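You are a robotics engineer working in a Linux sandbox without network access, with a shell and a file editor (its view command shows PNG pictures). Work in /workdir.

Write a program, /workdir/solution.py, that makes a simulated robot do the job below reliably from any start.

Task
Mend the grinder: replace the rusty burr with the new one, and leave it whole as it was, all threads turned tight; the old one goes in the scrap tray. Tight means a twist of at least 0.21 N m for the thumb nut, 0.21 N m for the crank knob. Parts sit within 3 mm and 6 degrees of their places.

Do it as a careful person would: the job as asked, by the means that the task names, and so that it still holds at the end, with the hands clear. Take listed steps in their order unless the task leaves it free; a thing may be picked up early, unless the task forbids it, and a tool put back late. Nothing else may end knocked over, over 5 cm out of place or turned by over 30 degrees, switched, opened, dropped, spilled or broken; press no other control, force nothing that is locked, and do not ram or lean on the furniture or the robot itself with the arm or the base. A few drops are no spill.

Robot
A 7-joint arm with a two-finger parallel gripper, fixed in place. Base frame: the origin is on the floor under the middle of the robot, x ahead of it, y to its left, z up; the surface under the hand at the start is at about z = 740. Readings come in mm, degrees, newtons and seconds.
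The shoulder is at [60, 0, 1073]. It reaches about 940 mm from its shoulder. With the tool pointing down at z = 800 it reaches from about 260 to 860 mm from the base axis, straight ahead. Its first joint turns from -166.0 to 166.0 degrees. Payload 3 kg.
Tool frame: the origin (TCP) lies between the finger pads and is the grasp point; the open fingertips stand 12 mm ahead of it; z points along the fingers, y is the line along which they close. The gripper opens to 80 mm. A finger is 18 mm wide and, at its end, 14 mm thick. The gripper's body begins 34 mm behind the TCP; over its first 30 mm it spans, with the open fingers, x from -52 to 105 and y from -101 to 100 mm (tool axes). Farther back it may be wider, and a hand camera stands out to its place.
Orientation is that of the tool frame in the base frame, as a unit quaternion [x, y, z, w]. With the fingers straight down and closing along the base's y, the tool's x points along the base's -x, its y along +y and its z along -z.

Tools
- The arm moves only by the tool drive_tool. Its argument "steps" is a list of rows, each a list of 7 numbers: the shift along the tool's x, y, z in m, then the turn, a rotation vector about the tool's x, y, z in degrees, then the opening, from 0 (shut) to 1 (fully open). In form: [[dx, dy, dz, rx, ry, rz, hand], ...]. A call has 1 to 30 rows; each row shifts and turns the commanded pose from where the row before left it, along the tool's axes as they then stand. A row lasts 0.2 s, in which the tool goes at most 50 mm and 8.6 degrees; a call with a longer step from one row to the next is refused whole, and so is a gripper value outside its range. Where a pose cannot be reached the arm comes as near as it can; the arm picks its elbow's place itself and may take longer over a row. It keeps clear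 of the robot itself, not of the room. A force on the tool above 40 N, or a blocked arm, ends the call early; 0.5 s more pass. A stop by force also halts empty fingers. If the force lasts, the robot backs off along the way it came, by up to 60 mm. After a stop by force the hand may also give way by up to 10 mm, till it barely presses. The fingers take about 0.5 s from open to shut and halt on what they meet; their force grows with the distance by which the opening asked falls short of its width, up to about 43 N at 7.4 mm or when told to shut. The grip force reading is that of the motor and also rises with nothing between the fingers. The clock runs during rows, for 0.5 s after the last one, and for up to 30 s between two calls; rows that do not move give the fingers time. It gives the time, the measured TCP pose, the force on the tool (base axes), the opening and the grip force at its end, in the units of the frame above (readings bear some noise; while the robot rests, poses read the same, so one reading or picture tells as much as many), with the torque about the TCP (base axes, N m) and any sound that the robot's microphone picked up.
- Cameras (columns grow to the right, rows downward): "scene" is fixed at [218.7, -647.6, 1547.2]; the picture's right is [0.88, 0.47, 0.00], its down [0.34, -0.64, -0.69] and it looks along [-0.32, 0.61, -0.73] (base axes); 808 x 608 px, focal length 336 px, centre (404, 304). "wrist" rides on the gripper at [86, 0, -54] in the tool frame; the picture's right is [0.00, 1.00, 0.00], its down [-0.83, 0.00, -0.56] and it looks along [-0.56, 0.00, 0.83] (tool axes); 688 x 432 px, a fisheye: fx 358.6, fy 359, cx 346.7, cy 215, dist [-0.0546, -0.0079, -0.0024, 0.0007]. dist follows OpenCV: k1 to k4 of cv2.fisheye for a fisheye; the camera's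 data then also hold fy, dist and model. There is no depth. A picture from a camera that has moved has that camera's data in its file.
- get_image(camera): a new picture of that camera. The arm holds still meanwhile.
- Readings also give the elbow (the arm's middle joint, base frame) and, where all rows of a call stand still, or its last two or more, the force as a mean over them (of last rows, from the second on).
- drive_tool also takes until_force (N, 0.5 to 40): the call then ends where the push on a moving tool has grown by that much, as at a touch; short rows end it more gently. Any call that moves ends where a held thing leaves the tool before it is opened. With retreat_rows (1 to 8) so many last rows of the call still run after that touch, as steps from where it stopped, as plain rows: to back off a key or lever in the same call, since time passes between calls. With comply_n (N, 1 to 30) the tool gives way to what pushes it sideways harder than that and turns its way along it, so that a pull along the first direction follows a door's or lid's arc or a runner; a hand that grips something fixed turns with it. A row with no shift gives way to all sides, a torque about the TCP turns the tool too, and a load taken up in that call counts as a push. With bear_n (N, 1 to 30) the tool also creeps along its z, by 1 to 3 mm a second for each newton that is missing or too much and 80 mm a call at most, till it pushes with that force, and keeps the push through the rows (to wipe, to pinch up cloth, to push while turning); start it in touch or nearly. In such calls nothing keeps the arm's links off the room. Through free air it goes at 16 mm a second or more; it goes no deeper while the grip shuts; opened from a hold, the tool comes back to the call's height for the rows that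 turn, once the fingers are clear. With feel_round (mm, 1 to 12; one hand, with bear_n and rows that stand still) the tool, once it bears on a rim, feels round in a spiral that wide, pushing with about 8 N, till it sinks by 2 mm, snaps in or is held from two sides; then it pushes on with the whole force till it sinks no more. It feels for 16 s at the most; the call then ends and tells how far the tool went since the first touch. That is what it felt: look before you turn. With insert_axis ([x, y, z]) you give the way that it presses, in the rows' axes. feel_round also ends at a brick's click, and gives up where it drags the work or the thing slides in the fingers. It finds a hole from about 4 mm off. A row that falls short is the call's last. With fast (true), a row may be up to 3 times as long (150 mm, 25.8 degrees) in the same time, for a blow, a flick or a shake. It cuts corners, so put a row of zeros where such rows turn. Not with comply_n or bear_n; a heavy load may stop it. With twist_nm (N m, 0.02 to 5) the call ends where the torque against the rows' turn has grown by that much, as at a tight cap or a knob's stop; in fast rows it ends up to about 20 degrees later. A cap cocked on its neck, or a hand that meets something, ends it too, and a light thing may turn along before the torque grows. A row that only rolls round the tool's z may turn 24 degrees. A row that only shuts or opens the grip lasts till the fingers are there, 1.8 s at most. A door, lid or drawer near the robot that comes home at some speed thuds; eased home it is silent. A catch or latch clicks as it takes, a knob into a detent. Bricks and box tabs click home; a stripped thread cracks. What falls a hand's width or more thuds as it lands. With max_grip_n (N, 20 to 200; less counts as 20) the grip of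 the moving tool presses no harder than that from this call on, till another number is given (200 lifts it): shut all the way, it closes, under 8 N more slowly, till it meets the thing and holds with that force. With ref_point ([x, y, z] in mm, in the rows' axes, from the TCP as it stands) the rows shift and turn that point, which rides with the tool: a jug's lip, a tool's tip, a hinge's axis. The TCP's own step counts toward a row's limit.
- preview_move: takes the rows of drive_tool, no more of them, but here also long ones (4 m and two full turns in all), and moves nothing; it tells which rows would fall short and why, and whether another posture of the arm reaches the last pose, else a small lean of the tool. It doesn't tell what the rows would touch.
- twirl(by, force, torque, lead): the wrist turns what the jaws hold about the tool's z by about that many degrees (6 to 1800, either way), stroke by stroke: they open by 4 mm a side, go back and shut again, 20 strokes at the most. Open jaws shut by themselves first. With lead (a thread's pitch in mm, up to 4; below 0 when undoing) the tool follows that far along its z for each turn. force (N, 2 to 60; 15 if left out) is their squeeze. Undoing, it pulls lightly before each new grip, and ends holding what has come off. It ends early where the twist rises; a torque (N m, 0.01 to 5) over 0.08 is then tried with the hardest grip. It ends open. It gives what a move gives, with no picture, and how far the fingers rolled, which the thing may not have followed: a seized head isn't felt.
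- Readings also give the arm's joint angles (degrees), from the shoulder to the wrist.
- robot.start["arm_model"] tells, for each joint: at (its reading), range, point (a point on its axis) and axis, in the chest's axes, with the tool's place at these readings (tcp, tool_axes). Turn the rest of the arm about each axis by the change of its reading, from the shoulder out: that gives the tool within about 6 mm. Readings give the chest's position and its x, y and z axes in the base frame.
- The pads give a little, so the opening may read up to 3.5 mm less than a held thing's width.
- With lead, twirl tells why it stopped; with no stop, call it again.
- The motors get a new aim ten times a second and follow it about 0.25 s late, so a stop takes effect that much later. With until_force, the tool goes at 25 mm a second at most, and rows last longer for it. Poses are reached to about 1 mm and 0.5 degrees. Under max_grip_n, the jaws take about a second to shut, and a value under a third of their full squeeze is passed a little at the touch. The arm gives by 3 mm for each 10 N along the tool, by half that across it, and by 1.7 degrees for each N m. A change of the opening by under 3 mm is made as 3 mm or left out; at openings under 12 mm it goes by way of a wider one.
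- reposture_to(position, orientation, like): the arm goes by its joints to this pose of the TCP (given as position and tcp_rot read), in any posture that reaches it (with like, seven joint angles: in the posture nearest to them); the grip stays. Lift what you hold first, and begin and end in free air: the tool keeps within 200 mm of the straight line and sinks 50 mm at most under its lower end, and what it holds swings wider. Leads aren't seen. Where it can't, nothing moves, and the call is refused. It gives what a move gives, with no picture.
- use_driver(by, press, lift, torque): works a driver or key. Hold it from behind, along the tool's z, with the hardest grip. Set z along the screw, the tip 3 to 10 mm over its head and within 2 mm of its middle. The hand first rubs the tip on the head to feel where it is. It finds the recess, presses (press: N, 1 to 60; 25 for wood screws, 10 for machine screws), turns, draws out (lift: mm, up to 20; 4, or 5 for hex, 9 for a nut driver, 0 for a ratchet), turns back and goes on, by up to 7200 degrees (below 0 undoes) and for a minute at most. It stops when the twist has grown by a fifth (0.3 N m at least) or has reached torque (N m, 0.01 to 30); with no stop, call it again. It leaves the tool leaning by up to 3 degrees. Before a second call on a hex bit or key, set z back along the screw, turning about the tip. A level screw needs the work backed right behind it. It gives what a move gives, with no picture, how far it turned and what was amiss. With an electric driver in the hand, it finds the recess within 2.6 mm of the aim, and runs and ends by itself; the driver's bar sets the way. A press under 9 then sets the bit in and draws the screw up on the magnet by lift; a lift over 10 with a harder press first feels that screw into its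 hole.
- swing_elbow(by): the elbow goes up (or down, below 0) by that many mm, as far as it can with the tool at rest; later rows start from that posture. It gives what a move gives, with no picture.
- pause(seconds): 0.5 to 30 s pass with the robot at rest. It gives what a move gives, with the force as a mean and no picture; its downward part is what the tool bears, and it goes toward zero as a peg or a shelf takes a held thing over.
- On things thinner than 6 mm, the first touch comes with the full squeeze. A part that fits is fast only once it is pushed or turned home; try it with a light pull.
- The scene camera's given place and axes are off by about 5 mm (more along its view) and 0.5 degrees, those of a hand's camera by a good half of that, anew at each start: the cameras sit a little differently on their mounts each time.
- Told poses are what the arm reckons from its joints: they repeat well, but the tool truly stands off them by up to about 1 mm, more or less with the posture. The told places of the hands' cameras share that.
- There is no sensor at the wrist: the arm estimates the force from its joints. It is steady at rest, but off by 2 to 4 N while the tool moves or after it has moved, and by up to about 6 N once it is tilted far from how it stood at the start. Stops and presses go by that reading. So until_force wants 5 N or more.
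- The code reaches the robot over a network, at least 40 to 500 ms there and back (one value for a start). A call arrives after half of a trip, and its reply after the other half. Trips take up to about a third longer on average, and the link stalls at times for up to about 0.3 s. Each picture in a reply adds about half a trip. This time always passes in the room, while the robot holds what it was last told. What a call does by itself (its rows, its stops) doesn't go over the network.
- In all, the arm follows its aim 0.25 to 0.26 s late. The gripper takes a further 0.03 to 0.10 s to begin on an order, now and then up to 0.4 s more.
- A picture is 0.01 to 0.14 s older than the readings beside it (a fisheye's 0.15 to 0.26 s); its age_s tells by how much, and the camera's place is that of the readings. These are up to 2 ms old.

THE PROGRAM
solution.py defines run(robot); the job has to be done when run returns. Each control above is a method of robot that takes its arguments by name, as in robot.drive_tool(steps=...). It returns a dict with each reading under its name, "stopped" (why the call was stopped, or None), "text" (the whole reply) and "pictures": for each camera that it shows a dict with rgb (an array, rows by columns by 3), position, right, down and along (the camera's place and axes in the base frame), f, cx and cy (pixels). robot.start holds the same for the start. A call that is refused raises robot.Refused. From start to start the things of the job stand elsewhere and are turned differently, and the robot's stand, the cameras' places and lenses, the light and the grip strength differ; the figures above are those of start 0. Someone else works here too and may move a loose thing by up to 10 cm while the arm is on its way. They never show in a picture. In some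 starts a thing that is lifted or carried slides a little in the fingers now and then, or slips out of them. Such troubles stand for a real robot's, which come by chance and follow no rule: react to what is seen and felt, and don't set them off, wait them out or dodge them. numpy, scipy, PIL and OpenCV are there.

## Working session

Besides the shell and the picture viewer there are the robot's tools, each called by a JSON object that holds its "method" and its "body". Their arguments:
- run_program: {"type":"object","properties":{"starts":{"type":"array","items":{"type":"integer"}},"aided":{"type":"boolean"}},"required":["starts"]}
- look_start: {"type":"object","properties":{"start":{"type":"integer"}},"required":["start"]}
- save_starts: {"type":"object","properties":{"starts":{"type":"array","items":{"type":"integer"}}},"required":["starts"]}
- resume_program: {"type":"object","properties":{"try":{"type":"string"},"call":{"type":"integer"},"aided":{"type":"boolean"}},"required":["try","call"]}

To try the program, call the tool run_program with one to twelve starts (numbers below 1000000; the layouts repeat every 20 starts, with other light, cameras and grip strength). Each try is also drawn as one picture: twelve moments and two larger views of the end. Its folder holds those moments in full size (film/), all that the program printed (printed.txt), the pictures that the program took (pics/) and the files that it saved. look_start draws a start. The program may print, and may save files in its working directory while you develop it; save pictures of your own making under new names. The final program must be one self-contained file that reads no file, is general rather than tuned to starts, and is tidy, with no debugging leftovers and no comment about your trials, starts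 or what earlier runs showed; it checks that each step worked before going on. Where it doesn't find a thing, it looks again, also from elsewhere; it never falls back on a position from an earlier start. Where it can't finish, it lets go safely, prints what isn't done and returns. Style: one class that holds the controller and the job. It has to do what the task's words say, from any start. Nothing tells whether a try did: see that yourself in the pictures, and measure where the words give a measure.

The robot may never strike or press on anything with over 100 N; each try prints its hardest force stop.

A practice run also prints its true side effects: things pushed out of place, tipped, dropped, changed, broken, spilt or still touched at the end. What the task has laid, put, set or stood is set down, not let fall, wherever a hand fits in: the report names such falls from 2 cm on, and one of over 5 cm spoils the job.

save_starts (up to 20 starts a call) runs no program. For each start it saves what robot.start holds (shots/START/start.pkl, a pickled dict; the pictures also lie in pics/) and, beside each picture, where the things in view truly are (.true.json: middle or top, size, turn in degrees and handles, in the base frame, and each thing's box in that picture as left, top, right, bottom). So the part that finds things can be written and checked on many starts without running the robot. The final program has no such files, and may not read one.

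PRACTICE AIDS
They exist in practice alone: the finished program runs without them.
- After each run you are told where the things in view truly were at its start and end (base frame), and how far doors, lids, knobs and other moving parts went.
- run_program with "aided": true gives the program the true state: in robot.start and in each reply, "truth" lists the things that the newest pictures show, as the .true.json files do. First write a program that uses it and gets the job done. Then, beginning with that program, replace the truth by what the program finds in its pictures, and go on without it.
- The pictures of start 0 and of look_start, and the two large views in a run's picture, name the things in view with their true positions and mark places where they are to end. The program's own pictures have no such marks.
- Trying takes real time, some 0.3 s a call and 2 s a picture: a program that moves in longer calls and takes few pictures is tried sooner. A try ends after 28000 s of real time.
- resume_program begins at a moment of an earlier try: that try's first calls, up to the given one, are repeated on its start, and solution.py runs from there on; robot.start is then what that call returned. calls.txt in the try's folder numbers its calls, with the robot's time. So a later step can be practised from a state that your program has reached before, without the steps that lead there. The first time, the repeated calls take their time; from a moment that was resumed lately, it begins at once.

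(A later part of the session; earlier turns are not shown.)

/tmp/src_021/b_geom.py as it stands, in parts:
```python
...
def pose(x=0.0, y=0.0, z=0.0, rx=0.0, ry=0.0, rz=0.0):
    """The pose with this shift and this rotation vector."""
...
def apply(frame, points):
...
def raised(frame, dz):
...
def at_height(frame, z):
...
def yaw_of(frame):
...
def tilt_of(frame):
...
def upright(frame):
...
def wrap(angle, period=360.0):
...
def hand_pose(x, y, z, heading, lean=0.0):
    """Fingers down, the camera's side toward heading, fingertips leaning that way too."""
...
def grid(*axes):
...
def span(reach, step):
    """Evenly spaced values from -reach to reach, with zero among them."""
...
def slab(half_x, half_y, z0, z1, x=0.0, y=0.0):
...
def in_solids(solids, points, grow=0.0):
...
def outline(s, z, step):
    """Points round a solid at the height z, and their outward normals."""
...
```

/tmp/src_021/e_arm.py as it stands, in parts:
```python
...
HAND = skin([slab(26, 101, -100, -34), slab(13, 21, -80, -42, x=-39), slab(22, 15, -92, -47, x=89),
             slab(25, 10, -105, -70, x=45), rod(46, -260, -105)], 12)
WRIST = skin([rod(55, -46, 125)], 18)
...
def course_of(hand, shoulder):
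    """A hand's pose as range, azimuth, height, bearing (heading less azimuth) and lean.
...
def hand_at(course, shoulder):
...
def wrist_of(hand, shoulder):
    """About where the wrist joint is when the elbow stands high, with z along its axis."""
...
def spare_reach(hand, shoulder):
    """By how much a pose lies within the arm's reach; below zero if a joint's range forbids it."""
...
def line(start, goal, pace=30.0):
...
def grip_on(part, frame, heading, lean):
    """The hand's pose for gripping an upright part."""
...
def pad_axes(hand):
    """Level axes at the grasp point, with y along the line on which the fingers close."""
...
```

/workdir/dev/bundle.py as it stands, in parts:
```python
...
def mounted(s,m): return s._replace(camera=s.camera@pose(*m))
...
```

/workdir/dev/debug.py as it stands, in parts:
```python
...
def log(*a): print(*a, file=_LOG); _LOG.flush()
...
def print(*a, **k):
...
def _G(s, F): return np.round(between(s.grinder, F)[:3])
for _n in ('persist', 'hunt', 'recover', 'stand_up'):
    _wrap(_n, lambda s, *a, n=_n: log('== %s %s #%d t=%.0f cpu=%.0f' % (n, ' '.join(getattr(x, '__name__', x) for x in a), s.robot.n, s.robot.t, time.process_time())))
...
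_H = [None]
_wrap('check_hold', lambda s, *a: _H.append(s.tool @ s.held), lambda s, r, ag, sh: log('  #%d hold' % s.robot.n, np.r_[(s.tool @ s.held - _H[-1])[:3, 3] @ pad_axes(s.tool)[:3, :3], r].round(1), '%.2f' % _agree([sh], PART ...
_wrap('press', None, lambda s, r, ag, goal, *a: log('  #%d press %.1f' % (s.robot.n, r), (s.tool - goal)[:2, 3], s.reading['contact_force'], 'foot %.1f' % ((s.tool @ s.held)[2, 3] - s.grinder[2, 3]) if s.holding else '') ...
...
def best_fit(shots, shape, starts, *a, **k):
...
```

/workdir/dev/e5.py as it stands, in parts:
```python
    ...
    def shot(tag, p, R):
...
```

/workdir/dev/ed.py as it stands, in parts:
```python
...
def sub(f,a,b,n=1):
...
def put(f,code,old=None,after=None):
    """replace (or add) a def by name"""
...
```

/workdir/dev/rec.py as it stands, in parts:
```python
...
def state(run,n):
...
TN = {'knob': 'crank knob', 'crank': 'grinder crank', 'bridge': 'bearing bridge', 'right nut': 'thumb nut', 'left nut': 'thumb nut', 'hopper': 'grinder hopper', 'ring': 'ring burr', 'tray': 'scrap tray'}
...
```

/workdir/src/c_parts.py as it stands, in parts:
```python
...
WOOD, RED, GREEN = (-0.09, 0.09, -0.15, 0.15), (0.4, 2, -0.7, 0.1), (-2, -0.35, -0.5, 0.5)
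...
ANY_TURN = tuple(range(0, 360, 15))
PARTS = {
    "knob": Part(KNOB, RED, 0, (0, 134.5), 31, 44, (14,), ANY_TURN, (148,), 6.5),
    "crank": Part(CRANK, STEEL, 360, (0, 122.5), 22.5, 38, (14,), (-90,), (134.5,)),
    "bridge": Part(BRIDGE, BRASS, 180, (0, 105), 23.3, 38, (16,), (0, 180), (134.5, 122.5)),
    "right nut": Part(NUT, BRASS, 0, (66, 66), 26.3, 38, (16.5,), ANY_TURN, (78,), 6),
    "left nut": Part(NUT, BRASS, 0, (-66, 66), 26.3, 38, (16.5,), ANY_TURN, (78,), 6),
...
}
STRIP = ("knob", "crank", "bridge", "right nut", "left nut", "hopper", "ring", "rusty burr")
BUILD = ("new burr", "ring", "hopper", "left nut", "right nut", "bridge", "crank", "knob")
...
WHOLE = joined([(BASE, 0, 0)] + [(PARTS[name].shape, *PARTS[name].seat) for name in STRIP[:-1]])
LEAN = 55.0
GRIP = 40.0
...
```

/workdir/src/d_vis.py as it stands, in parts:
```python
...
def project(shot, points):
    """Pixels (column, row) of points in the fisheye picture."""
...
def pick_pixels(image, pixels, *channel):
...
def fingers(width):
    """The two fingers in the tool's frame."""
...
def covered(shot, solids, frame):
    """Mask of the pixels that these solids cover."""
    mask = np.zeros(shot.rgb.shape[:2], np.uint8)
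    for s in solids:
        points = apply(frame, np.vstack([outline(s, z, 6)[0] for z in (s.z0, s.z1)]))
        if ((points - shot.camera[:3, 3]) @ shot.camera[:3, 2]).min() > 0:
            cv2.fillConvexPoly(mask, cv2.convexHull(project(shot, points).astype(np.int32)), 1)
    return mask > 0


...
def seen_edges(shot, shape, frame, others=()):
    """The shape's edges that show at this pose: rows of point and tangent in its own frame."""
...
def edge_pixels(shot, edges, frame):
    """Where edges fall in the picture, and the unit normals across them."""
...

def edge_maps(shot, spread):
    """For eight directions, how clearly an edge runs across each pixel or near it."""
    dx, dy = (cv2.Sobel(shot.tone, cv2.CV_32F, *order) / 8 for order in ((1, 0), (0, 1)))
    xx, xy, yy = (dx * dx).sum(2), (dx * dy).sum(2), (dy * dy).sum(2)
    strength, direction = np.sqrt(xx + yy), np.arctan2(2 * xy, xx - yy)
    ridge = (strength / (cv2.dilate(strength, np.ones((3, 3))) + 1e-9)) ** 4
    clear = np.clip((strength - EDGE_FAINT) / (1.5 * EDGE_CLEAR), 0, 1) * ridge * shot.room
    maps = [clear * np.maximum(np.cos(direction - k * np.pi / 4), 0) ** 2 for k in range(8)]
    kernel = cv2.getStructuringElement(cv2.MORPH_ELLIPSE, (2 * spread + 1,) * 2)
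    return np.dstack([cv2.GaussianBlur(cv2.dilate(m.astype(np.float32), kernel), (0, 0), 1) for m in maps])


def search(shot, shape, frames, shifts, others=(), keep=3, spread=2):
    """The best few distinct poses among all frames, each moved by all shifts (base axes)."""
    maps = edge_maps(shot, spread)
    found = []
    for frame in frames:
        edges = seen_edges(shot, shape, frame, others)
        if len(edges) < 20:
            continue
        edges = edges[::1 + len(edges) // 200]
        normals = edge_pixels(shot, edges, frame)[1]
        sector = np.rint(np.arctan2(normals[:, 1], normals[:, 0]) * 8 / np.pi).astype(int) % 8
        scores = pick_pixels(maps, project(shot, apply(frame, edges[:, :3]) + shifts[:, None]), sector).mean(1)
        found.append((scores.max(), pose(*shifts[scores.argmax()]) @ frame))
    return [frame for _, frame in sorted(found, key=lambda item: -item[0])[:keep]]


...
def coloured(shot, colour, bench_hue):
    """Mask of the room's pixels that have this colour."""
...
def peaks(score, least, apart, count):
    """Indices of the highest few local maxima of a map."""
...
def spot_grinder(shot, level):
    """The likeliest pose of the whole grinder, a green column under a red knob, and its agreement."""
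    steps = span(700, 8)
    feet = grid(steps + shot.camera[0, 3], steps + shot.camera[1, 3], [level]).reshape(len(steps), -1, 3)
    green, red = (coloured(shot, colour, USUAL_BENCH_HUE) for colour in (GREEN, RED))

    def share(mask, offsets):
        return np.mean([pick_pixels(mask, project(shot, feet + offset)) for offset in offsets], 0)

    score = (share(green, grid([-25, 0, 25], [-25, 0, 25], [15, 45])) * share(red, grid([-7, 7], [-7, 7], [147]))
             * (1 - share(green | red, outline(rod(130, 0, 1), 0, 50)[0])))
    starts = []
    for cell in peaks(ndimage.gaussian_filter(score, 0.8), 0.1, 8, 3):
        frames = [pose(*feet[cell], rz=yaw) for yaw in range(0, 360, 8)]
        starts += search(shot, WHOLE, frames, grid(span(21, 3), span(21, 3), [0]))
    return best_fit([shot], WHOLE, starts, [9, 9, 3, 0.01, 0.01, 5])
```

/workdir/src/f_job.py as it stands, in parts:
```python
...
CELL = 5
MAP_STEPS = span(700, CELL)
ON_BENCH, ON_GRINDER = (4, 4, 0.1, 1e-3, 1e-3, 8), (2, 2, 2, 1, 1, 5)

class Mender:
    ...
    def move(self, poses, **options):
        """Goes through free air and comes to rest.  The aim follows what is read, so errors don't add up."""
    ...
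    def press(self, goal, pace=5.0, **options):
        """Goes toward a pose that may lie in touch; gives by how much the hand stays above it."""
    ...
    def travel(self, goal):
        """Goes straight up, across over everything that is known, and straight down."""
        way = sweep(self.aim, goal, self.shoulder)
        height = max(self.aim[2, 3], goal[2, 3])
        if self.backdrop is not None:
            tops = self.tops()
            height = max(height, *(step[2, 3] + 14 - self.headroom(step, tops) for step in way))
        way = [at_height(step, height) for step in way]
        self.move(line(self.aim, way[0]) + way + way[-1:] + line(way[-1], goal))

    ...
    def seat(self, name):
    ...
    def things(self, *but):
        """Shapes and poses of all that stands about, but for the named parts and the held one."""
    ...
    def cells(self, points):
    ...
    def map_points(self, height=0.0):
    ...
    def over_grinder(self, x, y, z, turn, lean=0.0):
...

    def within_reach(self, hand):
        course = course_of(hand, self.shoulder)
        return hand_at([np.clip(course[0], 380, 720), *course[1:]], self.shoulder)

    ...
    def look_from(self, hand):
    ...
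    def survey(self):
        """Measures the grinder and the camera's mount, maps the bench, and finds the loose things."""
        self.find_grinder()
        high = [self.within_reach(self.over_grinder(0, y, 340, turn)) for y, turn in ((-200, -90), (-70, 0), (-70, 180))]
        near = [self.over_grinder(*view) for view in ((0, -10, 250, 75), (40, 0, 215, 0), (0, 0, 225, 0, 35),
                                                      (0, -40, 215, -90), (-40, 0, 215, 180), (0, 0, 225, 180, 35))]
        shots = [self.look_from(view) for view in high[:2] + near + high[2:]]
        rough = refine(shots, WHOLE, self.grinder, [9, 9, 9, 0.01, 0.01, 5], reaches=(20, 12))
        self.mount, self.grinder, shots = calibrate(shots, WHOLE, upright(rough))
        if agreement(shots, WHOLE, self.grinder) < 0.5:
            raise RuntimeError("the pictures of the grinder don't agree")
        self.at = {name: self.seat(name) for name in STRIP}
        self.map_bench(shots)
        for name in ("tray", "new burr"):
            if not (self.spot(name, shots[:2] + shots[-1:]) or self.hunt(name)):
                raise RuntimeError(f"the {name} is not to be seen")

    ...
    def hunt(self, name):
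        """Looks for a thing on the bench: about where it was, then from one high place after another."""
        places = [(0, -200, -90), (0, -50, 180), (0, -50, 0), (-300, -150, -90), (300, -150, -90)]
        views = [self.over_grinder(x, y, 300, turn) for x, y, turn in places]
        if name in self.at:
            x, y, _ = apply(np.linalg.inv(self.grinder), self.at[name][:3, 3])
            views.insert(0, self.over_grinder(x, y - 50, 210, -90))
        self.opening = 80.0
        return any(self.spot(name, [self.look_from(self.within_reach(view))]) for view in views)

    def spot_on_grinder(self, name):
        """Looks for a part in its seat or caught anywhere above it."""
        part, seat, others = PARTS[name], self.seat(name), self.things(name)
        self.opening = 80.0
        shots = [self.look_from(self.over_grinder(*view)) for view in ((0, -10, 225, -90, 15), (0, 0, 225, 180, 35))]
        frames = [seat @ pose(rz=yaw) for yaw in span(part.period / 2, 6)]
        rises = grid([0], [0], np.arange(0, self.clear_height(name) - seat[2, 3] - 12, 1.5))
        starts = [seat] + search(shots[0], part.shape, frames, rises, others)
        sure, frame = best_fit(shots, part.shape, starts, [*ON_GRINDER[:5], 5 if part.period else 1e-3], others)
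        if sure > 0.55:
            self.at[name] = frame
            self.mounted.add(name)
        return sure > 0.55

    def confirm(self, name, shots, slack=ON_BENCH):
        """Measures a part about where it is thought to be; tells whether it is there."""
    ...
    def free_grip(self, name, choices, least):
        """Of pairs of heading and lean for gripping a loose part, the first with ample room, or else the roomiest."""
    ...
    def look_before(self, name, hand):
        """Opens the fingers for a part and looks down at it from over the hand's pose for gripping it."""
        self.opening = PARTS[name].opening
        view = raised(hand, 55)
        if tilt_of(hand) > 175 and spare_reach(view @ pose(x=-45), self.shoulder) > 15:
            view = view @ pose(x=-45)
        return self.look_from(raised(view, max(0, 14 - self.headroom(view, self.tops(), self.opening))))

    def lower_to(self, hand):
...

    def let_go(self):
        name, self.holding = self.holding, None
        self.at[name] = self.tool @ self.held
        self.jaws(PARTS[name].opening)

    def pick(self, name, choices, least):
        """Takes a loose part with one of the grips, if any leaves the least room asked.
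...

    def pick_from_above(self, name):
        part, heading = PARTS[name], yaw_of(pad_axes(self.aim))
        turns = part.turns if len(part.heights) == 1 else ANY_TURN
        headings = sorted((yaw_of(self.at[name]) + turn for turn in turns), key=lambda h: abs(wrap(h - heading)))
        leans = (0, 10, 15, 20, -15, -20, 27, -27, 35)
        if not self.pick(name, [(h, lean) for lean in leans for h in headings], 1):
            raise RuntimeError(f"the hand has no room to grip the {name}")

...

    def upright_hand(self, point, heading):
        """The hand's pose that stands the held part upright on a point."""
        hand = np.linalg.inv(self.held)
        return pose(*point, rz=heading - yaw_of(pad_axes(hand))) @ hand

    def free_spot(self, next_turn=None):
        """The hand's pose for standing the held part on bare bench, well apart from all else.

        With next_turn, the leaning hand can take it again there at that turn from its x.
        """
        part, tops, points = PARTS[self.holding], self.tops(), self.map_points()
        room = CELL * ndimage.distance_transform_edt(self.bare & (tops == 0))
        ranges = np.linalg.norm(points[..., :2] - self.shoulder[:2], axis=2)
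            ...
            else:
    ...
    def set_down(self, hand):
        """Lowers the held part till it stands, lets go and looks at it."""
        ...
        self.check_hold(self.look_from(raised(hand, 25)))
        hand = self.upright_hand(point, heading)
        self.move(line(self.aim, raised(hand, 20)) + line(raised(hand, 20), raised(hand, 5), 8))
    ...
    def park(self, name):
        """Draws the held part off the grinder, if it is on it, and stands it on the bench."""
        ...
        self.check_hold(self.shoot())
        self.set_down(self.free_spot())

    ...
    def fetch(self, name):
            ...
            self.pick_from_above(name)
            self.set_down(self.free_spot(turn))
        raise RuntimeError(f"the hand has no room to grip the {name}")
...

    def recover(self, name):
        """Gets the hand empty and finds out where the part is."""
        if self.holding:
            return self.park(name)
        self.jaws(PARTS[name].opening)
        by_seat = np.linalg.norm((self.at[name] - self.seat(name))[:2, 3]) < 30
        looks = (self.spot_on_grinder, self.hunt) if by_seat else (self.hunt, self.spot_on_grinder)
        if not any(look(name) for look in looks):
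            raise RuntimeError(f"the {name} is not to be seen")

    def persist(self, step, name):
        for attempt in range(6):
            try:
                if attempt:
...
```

```bash
cd /workdir && cat dev/core.py; python3 - <<'EOF'
exec(open('/workdir/dev/rec.py').read())
ims=[]
for run,n,name in (('21.10',226,'new burr'),('21.6',242,'new burr'),('21.6',257,'new burr'),('21.6',259,'new burr'),('21.6',261,'new burr'),('21.8',741,'bridge')):
    m,s=state(run,n); im=s.rgb.astype(np.uint8).copy()
    mask=coloured(s,PARTS[name].colour,m.bench_hue)
    cs,_=cv2.findContours(mask.astype(np.uint8),cv2.RETR_LIST,cv2.CHAIN_APPROX_NONE); cv2.drawContours(im,cs,-1,(255,0,255),1)
    for t in m.truth.get(TN.get(name,name),[]): cv2.circle(im,tuple(project(s,np.array(t['centre'],float)).astype(int)),45,(0,0,255),1)
    ims.append(im[:,:,::-1])
cv2.imwrite('dev/a.png',np.vstack([np.hstack(ims[i:i+2]) for i in (0,2,4)]))
EOF
```

```text
import json, glob, sys
for f in ('a_head','b_geom'): exec(open(f'/workdir/src/{f}.py').read())
EDGE_FAINT, EDGE_CLEAR = 0.02, 0.06
import os
if os.path.exists('/workdir/src/c_parts.py'): exec(open('/workdir/src/c_parts.py').read())
exec(open('/workdir/src/d_vis.py').read())
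np.set_printoptions(precision=2,suppress=True,linewidth=200)
CAM = np.eye(4); CAM[:3] = np.column_stack([[0,1,0],[-0.8272,0,-0.5619],[-0.5619,0,0.8272],[86.5,-0.3,-54.6]])
def load(f, mount=np.zeros(6), width=80):
    if not f.endswith('.png'): f = glob.glob('/workdir/runs/%s_*/pics/%s_wrist.png' % tuple(f.split(':')))[0]
    d = json.load(open(f[:-4] + '.json')); d['rgb'] = cv2.imread(f)[:, :, ::-1].copy()
    c = np.eye(4); c[:3] = np.column_stack([d[k] for k in ("right", "down", "along", "position")])
    return develop(d, pose(*mount), c @ np.linalg.inv(CAM), width)
def overlay(shot, items, size=400, pad=12, gain=1.3):
    px = [edge_pixels(shot, seen_edges(shot, sh, fr, ot), fr)[0] for sh, fr, ot in items]
    px = np.vstack(px)
    if not len(px): px=np.array([[0,0],[688,432.]])
    lo, hi = px.min(0) - pad, px.max(0) + pad; c = (lo + hi) / 2; S = size / (hi - lo).max()
    M = np.array([[S, 0, size/2 - S*c[0]], [0, S, size/2 - S*c[1]]])
    im = cv2.warpAffine(shot.rgb[:, :, ::-1], M, (size, size), flags=cv2.INTER_CUBIC)
    im = np.ascontiguousarray((255 * (np.clip(im,0,255) / 255) ** (1 / gain)).astype('u1'))
    for p in px @ M[:, :2].T + M[:, 2]: cv2.circle(im, (int(p[0]*16), int(p[1]*16)), 12, (255, 255, 0), -1, cv2.LINE_AA, 4)
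    return im
def sheet(ims, cols, out='/workdir/dev/a.png'):
    ims = list(ims)
    while len(ims) % cols: ims.append(np.zeros_like(ims[0]))
    cv2.imwrite(out, np.vstack([np.hstack(ims[j:j+cols]) for j in range(0, len(ims), cols)]))
```

View /workdir/dev/a.png

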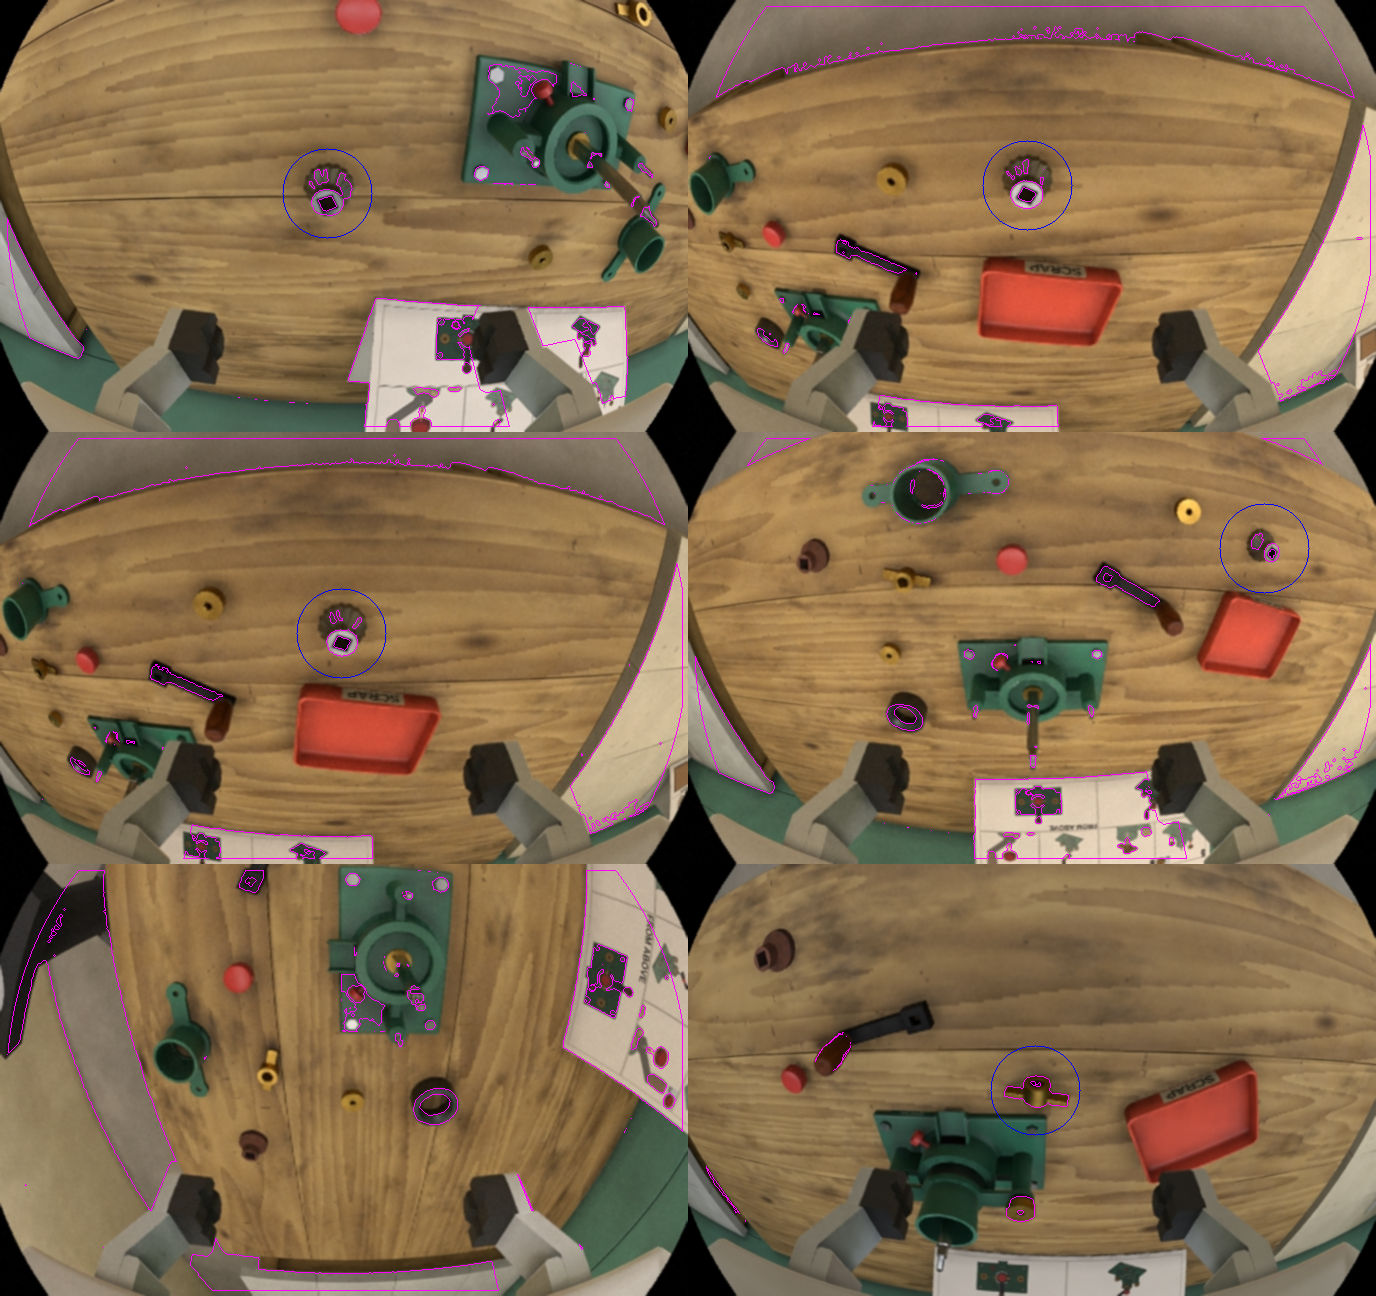

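```bash
cd /workdir && cat > dev/g17.py <<'EOF'
exec(open('/workdir/dev/rec.py').read())
def blots(self, name, shot, mode):
    part, points = PARTS[name], self.map_points()
    size, height = part.shape.solids[0].a / CELL, np.median(part.shape.edges[:, 2])
    known = [ndimage.binary_dilation(covered(shot, shape.solids, frame), iterations=3) for shape, frame in self.things(name)]
    light = shot.rgb[..., 1]
    odd = ~coloured(shot, WOOD, self.bench_hue) | (abs(np.log((light + 8) / (cv2.medianBlur(light.astype(np.uint8), 101) + 8.0))) > 0.45)
    own = coloured(shot, part.colour, self.bench_hue) & ~np.any(known[1:], 0)
    mask = {0: own & ~known[0], 1: 0.5 * own + 0.5 * (odd & shot.room & ~np.any(known, 0))}[mode]
    b = pick_pixels(mask, project(shot, points + [0, 0, height])).astype(float)
    score = ndimage.gaussian_filter(b, 0.6 * size) - 1.3 * ndimage.gaussian_filter(b, 2 * size)
    near = self.bare & (np.linalg.norm(points - shot.camera[:3, 3], axis=2) < 680)
    return [(points[c], score[c]) for c in peaks(score * near, 0.03, 8, 12)], mask
for run,ns in (('21.10',(226,228)),('21.6',(242,244,257,259,261,264)),('21.8',(741,743,745,748,750,752))):
    for n in ns:
        m,s=state(run,n); out=[]
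        for name in m.at:
            ts=m.truth.get(TN.get(name,name),[])
            if not ts: continue
            c=np.array(min(ts,key=lambda t:np.linalg.norm(m.at[name][:3,3]-t['centre']))['centre'],float)
            if name=='crank': c=m.at[name][:3,3]
            if c[2]>780 or not pick_pixels(s.room,project(s,c)): continue
            r=[]
            for mode in (0,1):
                ps,_=blots(m,name,s,mode); d=[np.linalg.norm(p[:2]-c[:2]) for p,_ in ps]
                k=int(np.argmin(d)) if d else -1
                r.append('%d/%d(%.0f,%.2f)'%(k,len(d),d[k],ps[k][1]) if d and d[k]<40 else 'MISS')
            out.append(name+' '+' '.join(r))
        print(run,n,'; '.join(out))
EOF
python3 dev/g17.py
```

```text
21.10 226 knob 0/2(5,0.50) 0/12(5,0.50); right nut 0/12(6,0.59) 0/12(6,0.59); left nut 0/12(1,0.63) 0/12(1,0.63); hopper 1/12(11,0.49) 1/12(6,0.46); new burr 4/12(3,0.36) 0/12(3,0.47)
21.10 228 knob 0/2(0,0.64) 0/12(0,0.64); crank 2/12(7,0.47) 1/12(5,0.52); bridge 0/2(0,0.59) 0/12(5,0.59); right nut 0/2(4,0.64) 0/12(1,0.64); left nut 0/2(1,0.56) 0/12(1,0.59); hopper 0/6(4,0.54) 0/12(4,0.52); ring 0/12(19,0.34) 0/12(8,0.46); rusty burr 0/2(5,0.55) 0/12(5,0.58); tray 0/12(6,0.61) 0/12(6,0.61); new burr 2/12(11,0.34) 0/12(11,0.46)
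21.6 242 knob 0/1(2,0.63) 0/12(2,0.62); crank 0/12(19,0.54) 0/12(22,0.53); bridge 0/5(10,0.54) 0/12(10,0.53); right nut 0/5(1,0.60) 0/12(1,0.60); left nut 0/5(1,0.63) 0/12(1,0.63); hopper 1/4(5,0.53) 1/12(5,0.52); ring 10/12(5,0.14) 4/12(5,0.34); tray 0/12(21,0.54) 0/12(21,0.52); new burr 3/11(4,0.31) 0/12(2,0.43)
21.6 244 knob 0/2(2,0.60) 0/12(2,0.62); crank 2/12(12,0.40) 1/12(6,0.48); bridge 0/1(5,0.58) 0/12(5,0.56); right nut 0/1(1,0.63) 0/12(1,0.63); left nut 0/1(1,0.63) 0/12(1,0.63); hopper 1/5(35,0.34) 1/12(20,0.40); ring 0/12(22,0.34) 0/12(10,0.46); rusty burr 0/2(5,0.58) 0/12(5,0.59); tray 0/12(6,0.60) 0/12(6,0.60); new burr 1/12(10,0.33) 0/12(2,0.45)
21.6 257 knob 0/1(2,0.63) 0/12(2,0.62); crank 0/12(19,0.55) 0/12(22,0.54); bridge 0/5(5,0.54) 0/12(5,0.53); right nut 0/4(1,0.60) 0/12(1,0.59); left nut 0/4(1,0.64) 0/12(1,0.64); hopper 1/4(5,0.53) 1/12(5,0.52); ring 4/12(11,0.28) 2/12(11,0.42); tray 6/12(24,0.19) 0/12(30,0.37); new burr 4/12(12,0.29) 0/12(3,0.42)
21.6 259 knob 0/2(2,0.59) 0/12(2,0.62); crank 2/12(12,0.40) 0/12(6,0.48); bridge 0/1(5,0.57) 0/12(5,0.57); right nut 0/1(1,0.63) 0/12(1,0.63); left nut 0/1(1,0.63) 0/12(1,0.63); hopper 1/5(35,0.35) 1/12(20,0.40); ring 0/12(22,0.34) 0/12(10,0.46); rusty burr 0/2(5,0.58) 0/12(5,0.59); tray 0/12(6,0.60) 0/12(6,0.60); new burr 3/12(12,0.29) 0/12(4,0.41)
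21.6 261 knob 0/2(2,0.62) 0/12(2,0.63); crank 0/12(4,0.48) 0/12(4,0.56); bridge 0/1(0,0.57) 0/12(0,0.55); right nut 0/1(1,0.63) 0/12(1,0.63); hopper 1/6(20,0.42) 1/12(20,0.39); ring 2/12(22,0.32) 0/12(11,0.43); rusty burr 0/2(1,0.60) 0/12(7,0.60)
21.6 264 knob 0/2(2,0.62) 0/12(2,0.64); crank 1/12(9,0.46) 1/12(10,0.48); left nut 0/1(1,0.63) 0/12(1,0.63); hopper 2/6(25,0.32) 0/12(20,0.42); tray 0/12(2,0.60) 0/12(2,0.57); new burr 0/12(19,0.34) 0/12(8,0.42)
21.8 741 knob 0/1(0,0.63) 0/12(0,0.63); crank 0/12(5,0.47) 0/12(12,0.50); bridge 0/1(5,0.58) 0/12(5,0.58); rusty burr 0/2(6,0.59) 0/12(6,0.60); tray 0/12(8,0.58) 0/12(12,0.57)
21.8 743 knob 0/1(0,0.63) 0/12(0,0.63); crank 0/12(5,0.47) 0/12(5,0.52); bridge 0/1(5,0.58) 0/12(5,0.58); rusty burr 0/2(6,0.57) 0/12(6,0.58); tray 0/12(9,0.60) 0/12(7,0.59)
21.8 745 knob 0/2(0,0.62) 0/12(0,0.63); crank 1/12(11,0.44) 0/12(10,0.48); bridge 0/1(5,0.55) 0/11(5,0.56); rusty burr 0/2(8,0.60) 0/12(8,0.58)
21.8 748 crank 0/12(18,0.47) 0/12(14,0.49); bridge 0/1(0,0.57) 0/12(0,0.58); tray 0/12(2,0.60) 0/12(2,0.58)
21.8 750 knob 0/1(0,0.62) 0/12(0,0.61); crank 0/8(10,0.54) 0/12(16,0.52); bridge 0/11(7,0.59) 0/12(7,0.59); tray 0/12(2,0.60) 0/12(2,0.59)
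21.8 752 knob 0/1(0,0.59) 0/12(0,0.62); crank 1/9(15,0.55) 1/12(16,0.54); bridge 0/4(0,0.54) 0/12(0,0.54); rusty burr 0/1(5,0.49) 0/12(6,0.51)
```

```bash
cd /workdir && cat > /tmp/p.py <<'EOF'
exec(open('/workdir/dev/ed.py').read())
put('b_geom', '''
def corners(solids, step):
    """Points round the feet and tops of these solids."""
    return np.vstack([outline(s, z, step)[0] for s in solids for z in (s.z0, s.z1)])
''', after='outline')
sub('d_vis', 'np.vstack([outline(s, z, 6)[0] for z in (s.z0, s.z1)])', 'corners([s], 6)')
put('d_vis', '''
def search(shots, shape, frames, shifts, others=(), keep=3):
    """The best few distinct poses among all frames, each moved by all shifts (base axes)."""
    maps = [edge_maps(shot) for shot in shots]
    found = []
    for frame in frames:
        hits = [np.zeros((len(shifts), 0))]
        for shot, clear in zip(shots, maps):
            edges = seen_edges(shot, shape, frame, others)
            edges = edges[::1 + len(shots) * len(edges) // 200]
            normals = edge_pixels(shot, edges, frame)[1]
            sector = np.rint(np.arctan2(normals[:, 1], normals[:, 0]) * 8 / np.pi).astype(int) % 8
            hits.append(pick_pixels(clear, project(shot, apply(frame, edges[:, :3]) + shifts[:, None]), sector))
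        hits = np.hstack(hits)
        if hits.shape[1] >= 20:
            found.append((hits.mean(1).max(), pose(*shifts[hits.mean(1).argmax()]) @ frame))
    return [frame for _, frame in sorted(found, key=lambda item: -item[0])[:keep]]
''')
sub('d_vis', 'def edge_maps(shot, spread):', 'def edge_maps(shot):')
sub('d_vis', '(2 * spread + 1,) * 2', '(5, 5)')
sub('d_vis', 'search(shot, WHOLE', 'search([shot], WHOLE')
sub('f_job', 'search(shots[0], part', 'search(shots, part')
sub('f_job', 'search(shot, shape', 'search([shot], shape')
s = open('/workdir/src/c_parts.py').read()
s = s.replace('STRIP = (', '''# For a part that has fallen over: where to grip it, its tilt on its side, and its turns about its own axis then.
Fall = namedtuple("Fall", "waist tilt spins")
FALLS = {
    "knob": Fall((0, 0, 14), 90, (0,)),
    "crank": Fall((0, 79, 34), 90, (-90, 90)),
    "bridge": Fall((0, 0, 7), 90, (-11, 0, 11)),
    "right nut": Fall((0, 0, 13), 90, (0,)),
    "left nut": Fall((0, 0, 13), 90, (0,)),
    "hopper": Fall((0, 0, 36), 93, (-13, 0, 13)),
    "ring": Fall((0, 0, 20), 90, (0,)),
    "rusty burr": Fall((0, 0, 29), 109, (0, 30, 60)),
    "new burr": Fall((0, 0, 29), 109, (0, 30, 60)),
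}
STRIP = (''')
open('/workdir/src/c_parts.py', 'w').write(s)
put('e_arm', '''
def rests(name):
    """The ways in which a thing may lie on a level top, its middle over the origin; upright comes first."""
    shape, turns = PARTS[name].shape, [pose()]
    if name in FALLS:
        turns += [pose(rx=180)] + [pose(rx=FALLS[name].tilt) @ pose(rz=spin) for spin in FALLS[name].spins]
    turns = [turn @ pose(z=-np.median(shape.edges[:, 2])) for turn in turns]
    return [raised(turn, -apply(turn, corners(shape.solids, 2))[:, 2].min()) for turn in turns]
''', after='pad_axes')
put('e_arm', '''
def rescue_grips(name, frame):
    """Grips on a part that lies anyhow, best first: the hand's pose, its opening, and the lean that rights it most."""
    points = apply(frame, np.vstack([PARTS[name].shape.edges[:, :3], corners(PARTS[name].shape.solids, 2)]))
    x, y, z = apply(frame, FALLS[name].waist)
    tilt = tilt_of(frame)
    ahead = frame[:2, 2 if 20 < tilt < 160 else 1]
    leans = (0, 12, -12, 25, -25, 38)
    choices = [(0, lean, min(lean + tilt, 52)) for lean in leans] + [(180, lean, max(lean - tilt, -25)) for lean in leans]
    choices.sort(key=lambda choice: -round(abs(choice[2] - choice[1])))
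    choices += [(turn, lean, lean) for turn in (90, 270, 45, 135, 225, 315) for lean in leans]
    for lift, (turn, lean, final) in product((0, 3, 6), choices):
        heading = np.degrees(np.arctan2(ahead[1], ahead[0])) + turn
        hand = hand_pose(x, y, max(z, points[:, 2].min() + 17) + lift, heading, lean)
        local = apply(np.linalg.inv(hand), points)
        across = local[(abs(local[:, 0]) < 10) & (local[:, 2] < 13), 1]
        if len(across) and 12 < np.ptp(across) < 68 and local[:, 2].min() > -33:
            yield hand @ pose(y=across.min() + np.ptp(across) / 2), min(np.ptp(across) + 12, 80), final
''', after='rests')
put('f_job', '''
    def blots(self, name, shot):
        """Places on the bench where the shot shows a thing's colour, or something that is neither wood nor known."""
        part, points = PARTS[name], self.map_points()
        known = [ndimage.binary_dilation(covered(shot, shape.solids, frame), iterations=3)
                 for shape, frame in self.things(name)]
        light = shot.rgb[..., 1]
        contrast = abs(np.log((light + 8) / (cv2.medianBlur(light.astype(np.uint8), 101) + 8.0)))
        odd = (~coloured(shot, WOOD, self.bench_hue) | (contrast > 0.45)) & ~np.any(known, 0)
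        own = (coloured(shot, part.colour, self.bench_hue) | (light > 240)) & ~np.any(known[1:], 0)
        size, height = part.shape.solids[0].a / CELL, np.median(part.shape.edges[:, 2])
        marks = pick_pixels((0.5 * odd + 0.5 * own) * shot.room, project(shot, points + [0, 0, height]))
        score = ndimage.gaussian_filter(marks, 0.6 * size) - 1.3 * ndimage.gaussian_filter(marks, 2 * size)
        near = self.bare & (np.linalg.norm(points - shot.camera[:3, 3], axis=2) < 680)
        return [points[cell] for cell in peaks(score * near, 0.12, 8, 3)]

    def spot(self, name, shots, places, ways):
        """Looks for a loose thing about these places, lying in one of these ways; tells whether it is there."""
        part, others = PARTS[name], self.things(name)
        starts = []
        for place, way in product(places, ways):
            period = 360 if 45 < tilt_of(way) < 135 else part.period
            frames = [pose(*place, rz=yaw) @ way for yaw in range(0, period or 1, 10)]
            on_plate = in_solids([slab(120, 85, -1, 1)], apply(np.linalg.inv(self.grinder), place))
            shifts = grid(span(30, 2), span(30, 2), (0, 5, 10) if on_plate else (0,))
            starts += search(shots, part.shape, frames, shifts, others, keep=2)
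        sure, frame = best_fit(shots, part.shape, starts, ANYHOW if len(ways) > 1 else ON_BENCH, others)
        if sure < 0.55:
            return False
        level = self.grinder[2, 3]
        standing = tilt_of(frame) < 5 and abs(frame[2, 3] - level) < 2.5
        self.at[name] = at_height(upright(frame), level) if standing else frame
        self.mounted.discard(name)
        return True
''', old='spot')
put('f_job', '''
    def examine(self, name, place):
        """Looks for a thing at one place, from close by and from three sides."""
        reach, azimuth, z = course_of(pose(*place), self.shoulder)[:3]
        views = [hand_at([reach, azimuth, z + 100, bearing, 0], self.shoulder) for bearing in (320, 200, 80)]
        shots = [self.look_from(self.with_headroom(self.within_reach(view))) for view in views]
        return self.spot(name, shots, [place], rests(name))

    def hunt(self, name):
        """Looks for a thing on the bench: about where it was, then from one high place after another."""
        places = [(0, -200, -90), (0, -50, 180), (0, -50, 0), (-300, -150, -90), (300, -150, -90), (0, -50, 75)]
        views = [self.over_grinder(x, y, 300, turn) for x, y, turn in places]
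        if name in self.at:
            x, y, _ = apply(np.linalg.inv(self.grinder), self.at[name][:3, 3])
            views.insert(0, self.over_grinder(x, y - 50, 210, -90))
        shots = (self.look_from(self.with_headroom(self.within_reach(view))) for view in views)
        return any(self.examine(name, place) for shot in shots for place in self.blots(name, shot)[:2])
''', old='hunt')
put('f_job', '''
    def with_headroom(self, hand):
        return raised(hand, max(0, 14 - self.headroom(hand, self.tops(), self.opening)))
''', after='within_reach')
sub('f_job', 'self.look_from(raised(view, max(0, 14 - self.headroom(view, self.tops(), self.opening))))', 'self.look_from(self.with_headroom(view))')
sub('f_job', '''        self.opening = 80.0
        shots = [self.look_from(self.over_grinder''', '''        shots = [self.look_from(self.over_grinder''')
sub('f_job', '''        for name in ("tray", "new burr"):
            if not (self.spot(name, shots[:2] + shots[-1:]) or self.hunt(name)):''', '''        wide = shots[:2] + shots[-1:]
        for name in ("tray", "new burr"):
            places = [place for shot in wide for place in self.blots(name, shot)]
            if not (self.spot(name, wide, places, rests(name)[:1]) or self.hunt(name)):''')
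sub('f_job', 'ON_BENCH, ON_GRINDER = (4, 4, 0.1, 1e-3, 1e-3, 8), (2, 2, 2, 1, 1, 5)', 'ON_BENCH, ON_GRINDER, ANYHOW = (4, 4, 0.1, 1e-3, 1e-3, 8), (2, 2, 2, 1, 1, 5), (3, 3, 3, 6, 6, 6)')
put('f_job', '''
    def tops(self, *but, margin=2):
        """Map of the heights of things, widened by some cells; zero over bare bench."""
        tops = self.backdrop.copy()
        for shape, frame in self.things(*but):
            points = apply(frame, shape.edges[:, :3])
            np.maximum.at(tops, self.cells(points), points[:, 2])
        return ndimage.maximum_filter(tops, 2 * margin + 1)
''')
put('f_job', '''
    def bulk(self, opening=None):
        """Points all over the hand and its load, in the tool's frame."""
        jaws = corners(fingers(self.reading["width"] if opening is None else opening), 4)
        load = [apply(self.held, PARTS[self.holding].shape.edges[::3, :3])] if self.holding else []
        return np.vstack([HAND, jaws, *load])

    def headroom(self, hand, tops, opening=None):
        """How far the hand, the wrist and the load stay above the map's things."""
        points = np.vstack([apply(hand, self.bulk(opening)), apply(wrist_of(hand, self.shoulder), WRIST)])
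        return (points[:, 2] - tops[self.cells(points)]).min()
''', old='headroom')
sub('f_job', '            tops = self.tops()\n            height', '            tops = np.maximum(self.tops(), self.grinder[2, 3])\n            height')
put('f_job', '''
    def let_go(self):
        name, self.holding = self.holding, None
        self.at[name] = self.tool @ self.held
        self.jaws(np.clip(self.reading["width"] + 10, PARTS[name].opening, 80))
''')
put('f_job', '''
    def choices_from_above(self, name):
        part, heading = PARTS[name], yaw_of(pad_axes(self.aim))
        turns = part.turns if len(part.heights) == 1 else ANY_TURN
        headings = sorted((yaw_of(self.at[name]) + turn for turn in turns), key=lambda h: abs(wrap(h - heading)))
        return [(h, lean) for lean in (0, 10, 15, 20, -15, -20, 27, -27, 35) for h in headings]

    def pick_from_above(self, name):
        if not self.pick(name, self.choices_from_above(name), 1):
            raise RuntimeError(f"the hand has no room to grip the {name}")
''', old='pick_from_above')
put('f_job', '''
    def stance(self):
        """The hand's pose, heading along x, that stands the held part upright on the origin."""
        hand = np.linalg.inv(self.held)
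        return pose(rz=-yaw_of(pad_axes(hand))) @ hand

    def free_spot(self, stance, bearings, next_turn=None):
        """The hand's pose, from its stance and one of the bearings, that has the held part well apart from all else.

        With next_turn, the leaning hand can take it again there at that turn from its x.
        """
        part, tops, points = PARTS[self.holding], self.tops(), self.map_points()
        room = CELL * ndimage.distance_transform_edt(self.bare & (tops == 0))
        ranges = np.linalg.norm(points[..., :2] - self.shoulder[:2], axis=2)
        cost = np.linalg.norm(points - self.grinder[:3, 3], axis=2) + abs(ranges - 560) / 2 - 3 * np.minimum(room, 85)
        spots = sorted(map(tuple, np.argwhere(room[::4, ::4] > 40) * 4), key=lambda cell: cost[cell])
        for cell, bearing in product(spots, bearings):
            hand = pose(*points[cell], rz=course_of(pose(*points[cell]), self.shoulder)[1] + bearing) @ stance
            stand = hand @ self.held
            hands = [hand] if next_turn is None else [hand, grip_on(part, stand, yaw_of(stand) + next_turn, LEAN)]
            if (room[self.cells(apply(stand, part.shape.edges[::5, :3]))].min() > 35
                    and min(spare_reach(h, self.shoulder) for h in hands) > 55
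                    and min(self.headroom(h, tops, 80) for h in hands) > 15):
                return hand
        raise RuntimeError(f"there is no room to set the {self.holding} down")
''', old='free_spot')
put('f_job', '', old='upright_hand')
sub('f_job', 'hand = self.upright_hand(point, heading)', 'hand = pose(*point, rz=heading) @ self.stance()')
sub('f_job', '        self.set_down(self.free_spot())', '''        bearing, lean = course_of(self.aim, self.shoulder)[3:]
        self.set_down(self.free_spot(self.stance(), (35, 55, 80) if lean > 40 else (bearing, 180, 120, 240)))''')
sub('f_job', '            self.set_down(self.free_spot(turn))', '''            offset = yaw_of(pad_axes(np.linalg.inv(self.held))) - turn
            self.set_down(self.free_spot(self.stance(), offset + np.array([45, 30, 65, 90, 120]), turn))''')
put('f_job', '''
    def over_tray(self):
        """The hand's pose that stands the held part in the tray."""
        tray, tops = self.at["tray"], self.tops()
        azimuth = course_of(tray, self.shoulder)[1]
        for x, bearing in product((0, -25, 25), range(90, 375, 15)):
            hand = pose(*apply(tray, [x, 0, 4]), rz=azimuth + bearing) @ self.stance()
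            if spare_reach(hand, self.shoulder) > 5 and self.headroom(hand, tops, PARTS[self.holding].opening) > 4:
                return hand
        raise RuntimeError("the hand has no room over the tray")

    def in_tray(self, name):
        inside = np.linalg.inv(self.at["tray"]) @ self.at[name]
        return bool(in_solids([slab(68, 53, -5, 55)], apply(inside, PARTS[name].shape.edges[:, :3])).all())

    def scrap(self, name):
        reach, azimuth, z = course_of(self.at["tray"], self.shoulder)[:3]
        view = self.with_headroom(self.within_reach(hand_at([reach, azimuth, z + 150, 180, 0], self.shoulder)))
        if not (self.confirm("tray", [self.look_from(view)]) or self.hunt("tray")):
            raise RuntimeError("the tray is not to be seen")
        if self.in_tray(name):
            return
        self.pick_from_above(name)
        if not self.confirm("tray", [self.look_from(raised(self.over_tray(), 90))]):
            raise RuntimeError("the tray is not where it was")
        self.set_down(self.over_tray())
        if not self.in_tray(name):
            raise RuntimeError(f"the {name} is not in the tray")

    # ------------------------------------------------------------ after a mishap

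    def locate(self, name):
        by_seat = np.linalg.norm((self.at[name] - self.seat(name))[:2, 3]) < 30
        looks = (self.spot_on_grinder, self.hunt) if by_seat else (self.hunt, self.spot_on_grinder)
        if not any(look(name) for look in looks):
            raise RuntimeError(f"the {name} is not to be seen")

    def handy(self, name):
        """Whether the job can go on with a part as it is now."""
        if name in self.mounted or name == "rusty burr" and self.in_tray(name):
            return True
        standing = tilt_of(self.at[name]) < 1 and abs(self.at[name][2, 3] - self.grinder[2, 3]) < 1
        return standing and self.free_grip(name, self.choices_from_above(name), 1) is not None

    def rescue(self, name):
        """Takes a part that has fallen over or is hemmed in, and puts it in the open as upright as the hand can."""
        maps = [np.maximum(self.tops(name, margin=margin), self.grinder[2, 3]) for margin in (2, 1, 0)]
        for tops, (hand, opening, lean) in product(maps, rescue_grips(name, self.at[name])):
            if spare_reach(hand, self.shoulder) > 1 and self.headroom(hand, tops, opening) > 0:
                break
        else:
            raise RuntimeError(f"the hand has no room to take the {name} up")
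        self.opening = opening
        self.travel(self.with_headroom(raised(hand, 45)))
        self.lower_to(hand)
        self.jaws(0, max_grip_n=GRIP)
        self.holding, self.held = name, np.linalg.inv(self.tool) @ self.at[name]
        self.move(line(self.aim, raised(self.aim, 20), 8))
        stance = hand_pose(0, 0, 0, 0, lean)
        stance = raised(stance, -apply(stance, self.bulk())[:, 2].min())
        hand = self.free_spot(stance, (90, 75) if lean > 40 else (180, 240, 120))
        self.travel(raised(hand, 20))
        self.press(hand, until_force=12)
        self.let_go()
        if not self.examine(name, at_height(self.at[name], self.grinder[2, 3])[:3, 3]):
            self.locate(name)
''', old='scrap')
put('f_job', '''
    def recover(self, name):
        """Gets the hand empty and the part to a known place from which it can be taken."""
        if self.holding:
            return self.park(name)
        self.jaws(max(PARTS[name].opening, self.reading["width"]))
        self.locate(name)
        for _ in range(5):
            if self.handy(name):
                return
            self.rescue(name)
        raise RuntimeError(f"the {name} does not come to stand")
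''')
sub('/workdir/dev/debug.py', "'stand_up')", "'rescue')")
EOF
python3 /tmp/p.py; cat dev/g9.py
```

```text
exec(open('dev/rec.py').read())
cal=pickle.load(open('dev/cal.pkl','rb'))
_a=agreement; AG=[]
def agreement(sh,shape,F,*a): v=_a(sh,shape,F,*a); AG.append((v,F)); return v
for st in STARTS:
    S,T,G=dataset(st); x,F=cal[st]; S={k:mounted(s,x[:6]) for k,s in S.items()}
    m=Mender.__new__(Mender); m.grinder=F; m.shoulder=np.array([60,0,1073.]); m.holding=None; m.at={k:m.seat(k) for k in STRIP}
    shots=[S[k] for k in ('s0','s2','c80','d0','d-90','d-180','s1')]; m.map_bench(shots)
    for n in ('tray','new burr'):
        AG.clear(); t0=time.time(); ok=m.spot(n,shots[:2]+shots[-1:]); t=T[TN.get(n,n)]; P=pose(*t['centre'][:2],740,rz=t['yaw'])
        print(st,n,ok,ok and (between(P,m.at[n])[:2],round(wrap(yaw_of(m.at[n])-t['yaw'],PARTS[n].period))),'true %.2f false %.2f'%tuple(max([0]+[v for v,F in AG if (np.linalg.norm((F-P)[:2,3])<8)==k]) for k in (True,False)),'%.1fs'%(time.time()-t0),end=' | ')
    print()
```

```bash
cd /workdir && cat > /tmp/p.py <<'EOF'
exec(open('/workdir/dev/ed.py').read())
put('f_job', '''
    def sees_tray(self, view):
        return self.spot("tray", [self.look_from(view)], [self.at["tray"][:3, 3]], rests("tray"))

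    def scrap(self, name):
        reach, azimuth, z = course_of(self.at["tray"], self.shoulder)[:3]
        view = self.with_headroom(self.within_reach(hand_at([reach, azimuth, z + 150, 180, 0], self.shoulder)))
        if not (self.sees_tray(view) or self.hunt("tray")):
            raise RuntimeError("the tray is not to be seen")
        if self.in_tray(name):
            return
        self.pick_from_above(name)
        if not self.sees_tray(raised(self.over_tray(), 110)):
            raise RuntimeError("the tray is not where it was")
        self.set_down(self.over_tray())
        if not self.in_tray(name):
            raise RuntimeError(f"the {name} is not in the tray")
''', old='scrap')
sub('/workdir/dev/g9.py', "ok=m.spot(n,shots[:2]+shots[-1:])", "W=shots[:2]+shots[-1:]; ok=m.spot(n,W,[p for s in W for p in m.blots(n,s)],rests(n)[:1])")
sub('/workdir/dev/g9.py', "m.holding=None;", "m.holding=None; m.mounted=set();")
EOF
python3 /tmp/p.py; python3 dev/g9.py
```

```text
0 tray True (array([-0.69, -0.5 ]), 1) true 0.70 false 0.51 9.5s | 0 new burr True (array([ 1.  , -0.45]), -9) true 0.80 false 0.47 8.8s | 
1 tray True (array([-1.23,  0.34]), 0) true 0.67 false 0.48 6.9s | 1 new burr True (array([0.39, 0.13]), -6) true 0.83 false 0.46 8.2s | 
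3 tray True (array([0.33, 1.45]), 0) true 0.68 false 0.47 11.3s | 3 new burr True (array([-1.1 , -0.07]), 0) true 0.81 false 0.49 8.6s | 
4 tray True (array([-0.98,  0.89]), 0) true 0.67 false 0.47 8.8s | 4 new burr True (array([ 0.71, -0.1 ]), -5) true 0.84 false 0.46 9.2s | 
5 tray True (array([-0.66,  0.39]), -1) true 0.69 false 0.46 8.6s | 5 new burr True (array([-0.27, -0.29]), -4) true 0.82 false 0.45 9.1s | 
9 tray True (array([-1.82,  2.69]), 0) true 0.76 false 0.57 6.6s | 9 new burr True (array([ 0.09, -1.25]), -10) true 0.83 false 0.49 6.1s | 
11 tray True (array([-2.36,  0.29]), 1) true 0.66 false 0.50 6.1s | 11 new burr True (array([-0.8 ,  0.23]), 7) true 0.80 false 0.47 5.0s | 
13 tray True (array([1.64, 1.29]), 0) true 0.64 false 0.45 5.1s | 13 new burr True (array([-0.71,  0.7 ]), 2) true 0.80 false 0.46 6.8s | 
16 tray True (array([-1.9 , -0.82]), 0) true 0.67 false 0.30 6.0s | 16 new burr True (array([-0.14,  2.04]), 0) true 0.82 false 0.46 5.2s | 
17 tray True (array([0.2 , 1.98]), 0) true 0.63 false 0.43 3.5s | 17 new burr True (array([ 0.23, -0.68]), 3) true 0.79 false 0.44 6.2s | 
18 tray True (array([-1.51, -0.46]), 0) true 0.67 false 0.21 5.3s | 18 new burr True (array([0.86, 0.42]), 0) true 0.82 false 0.45 4.9s | 
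19 tray True (array([0.25, 3.1 ]), 0) true 0.66 false 0.41 5.0s | 19 new burr True (array([-1.33,  0.18]), 5) true 0.81 false 0.46 5.0s | 
```

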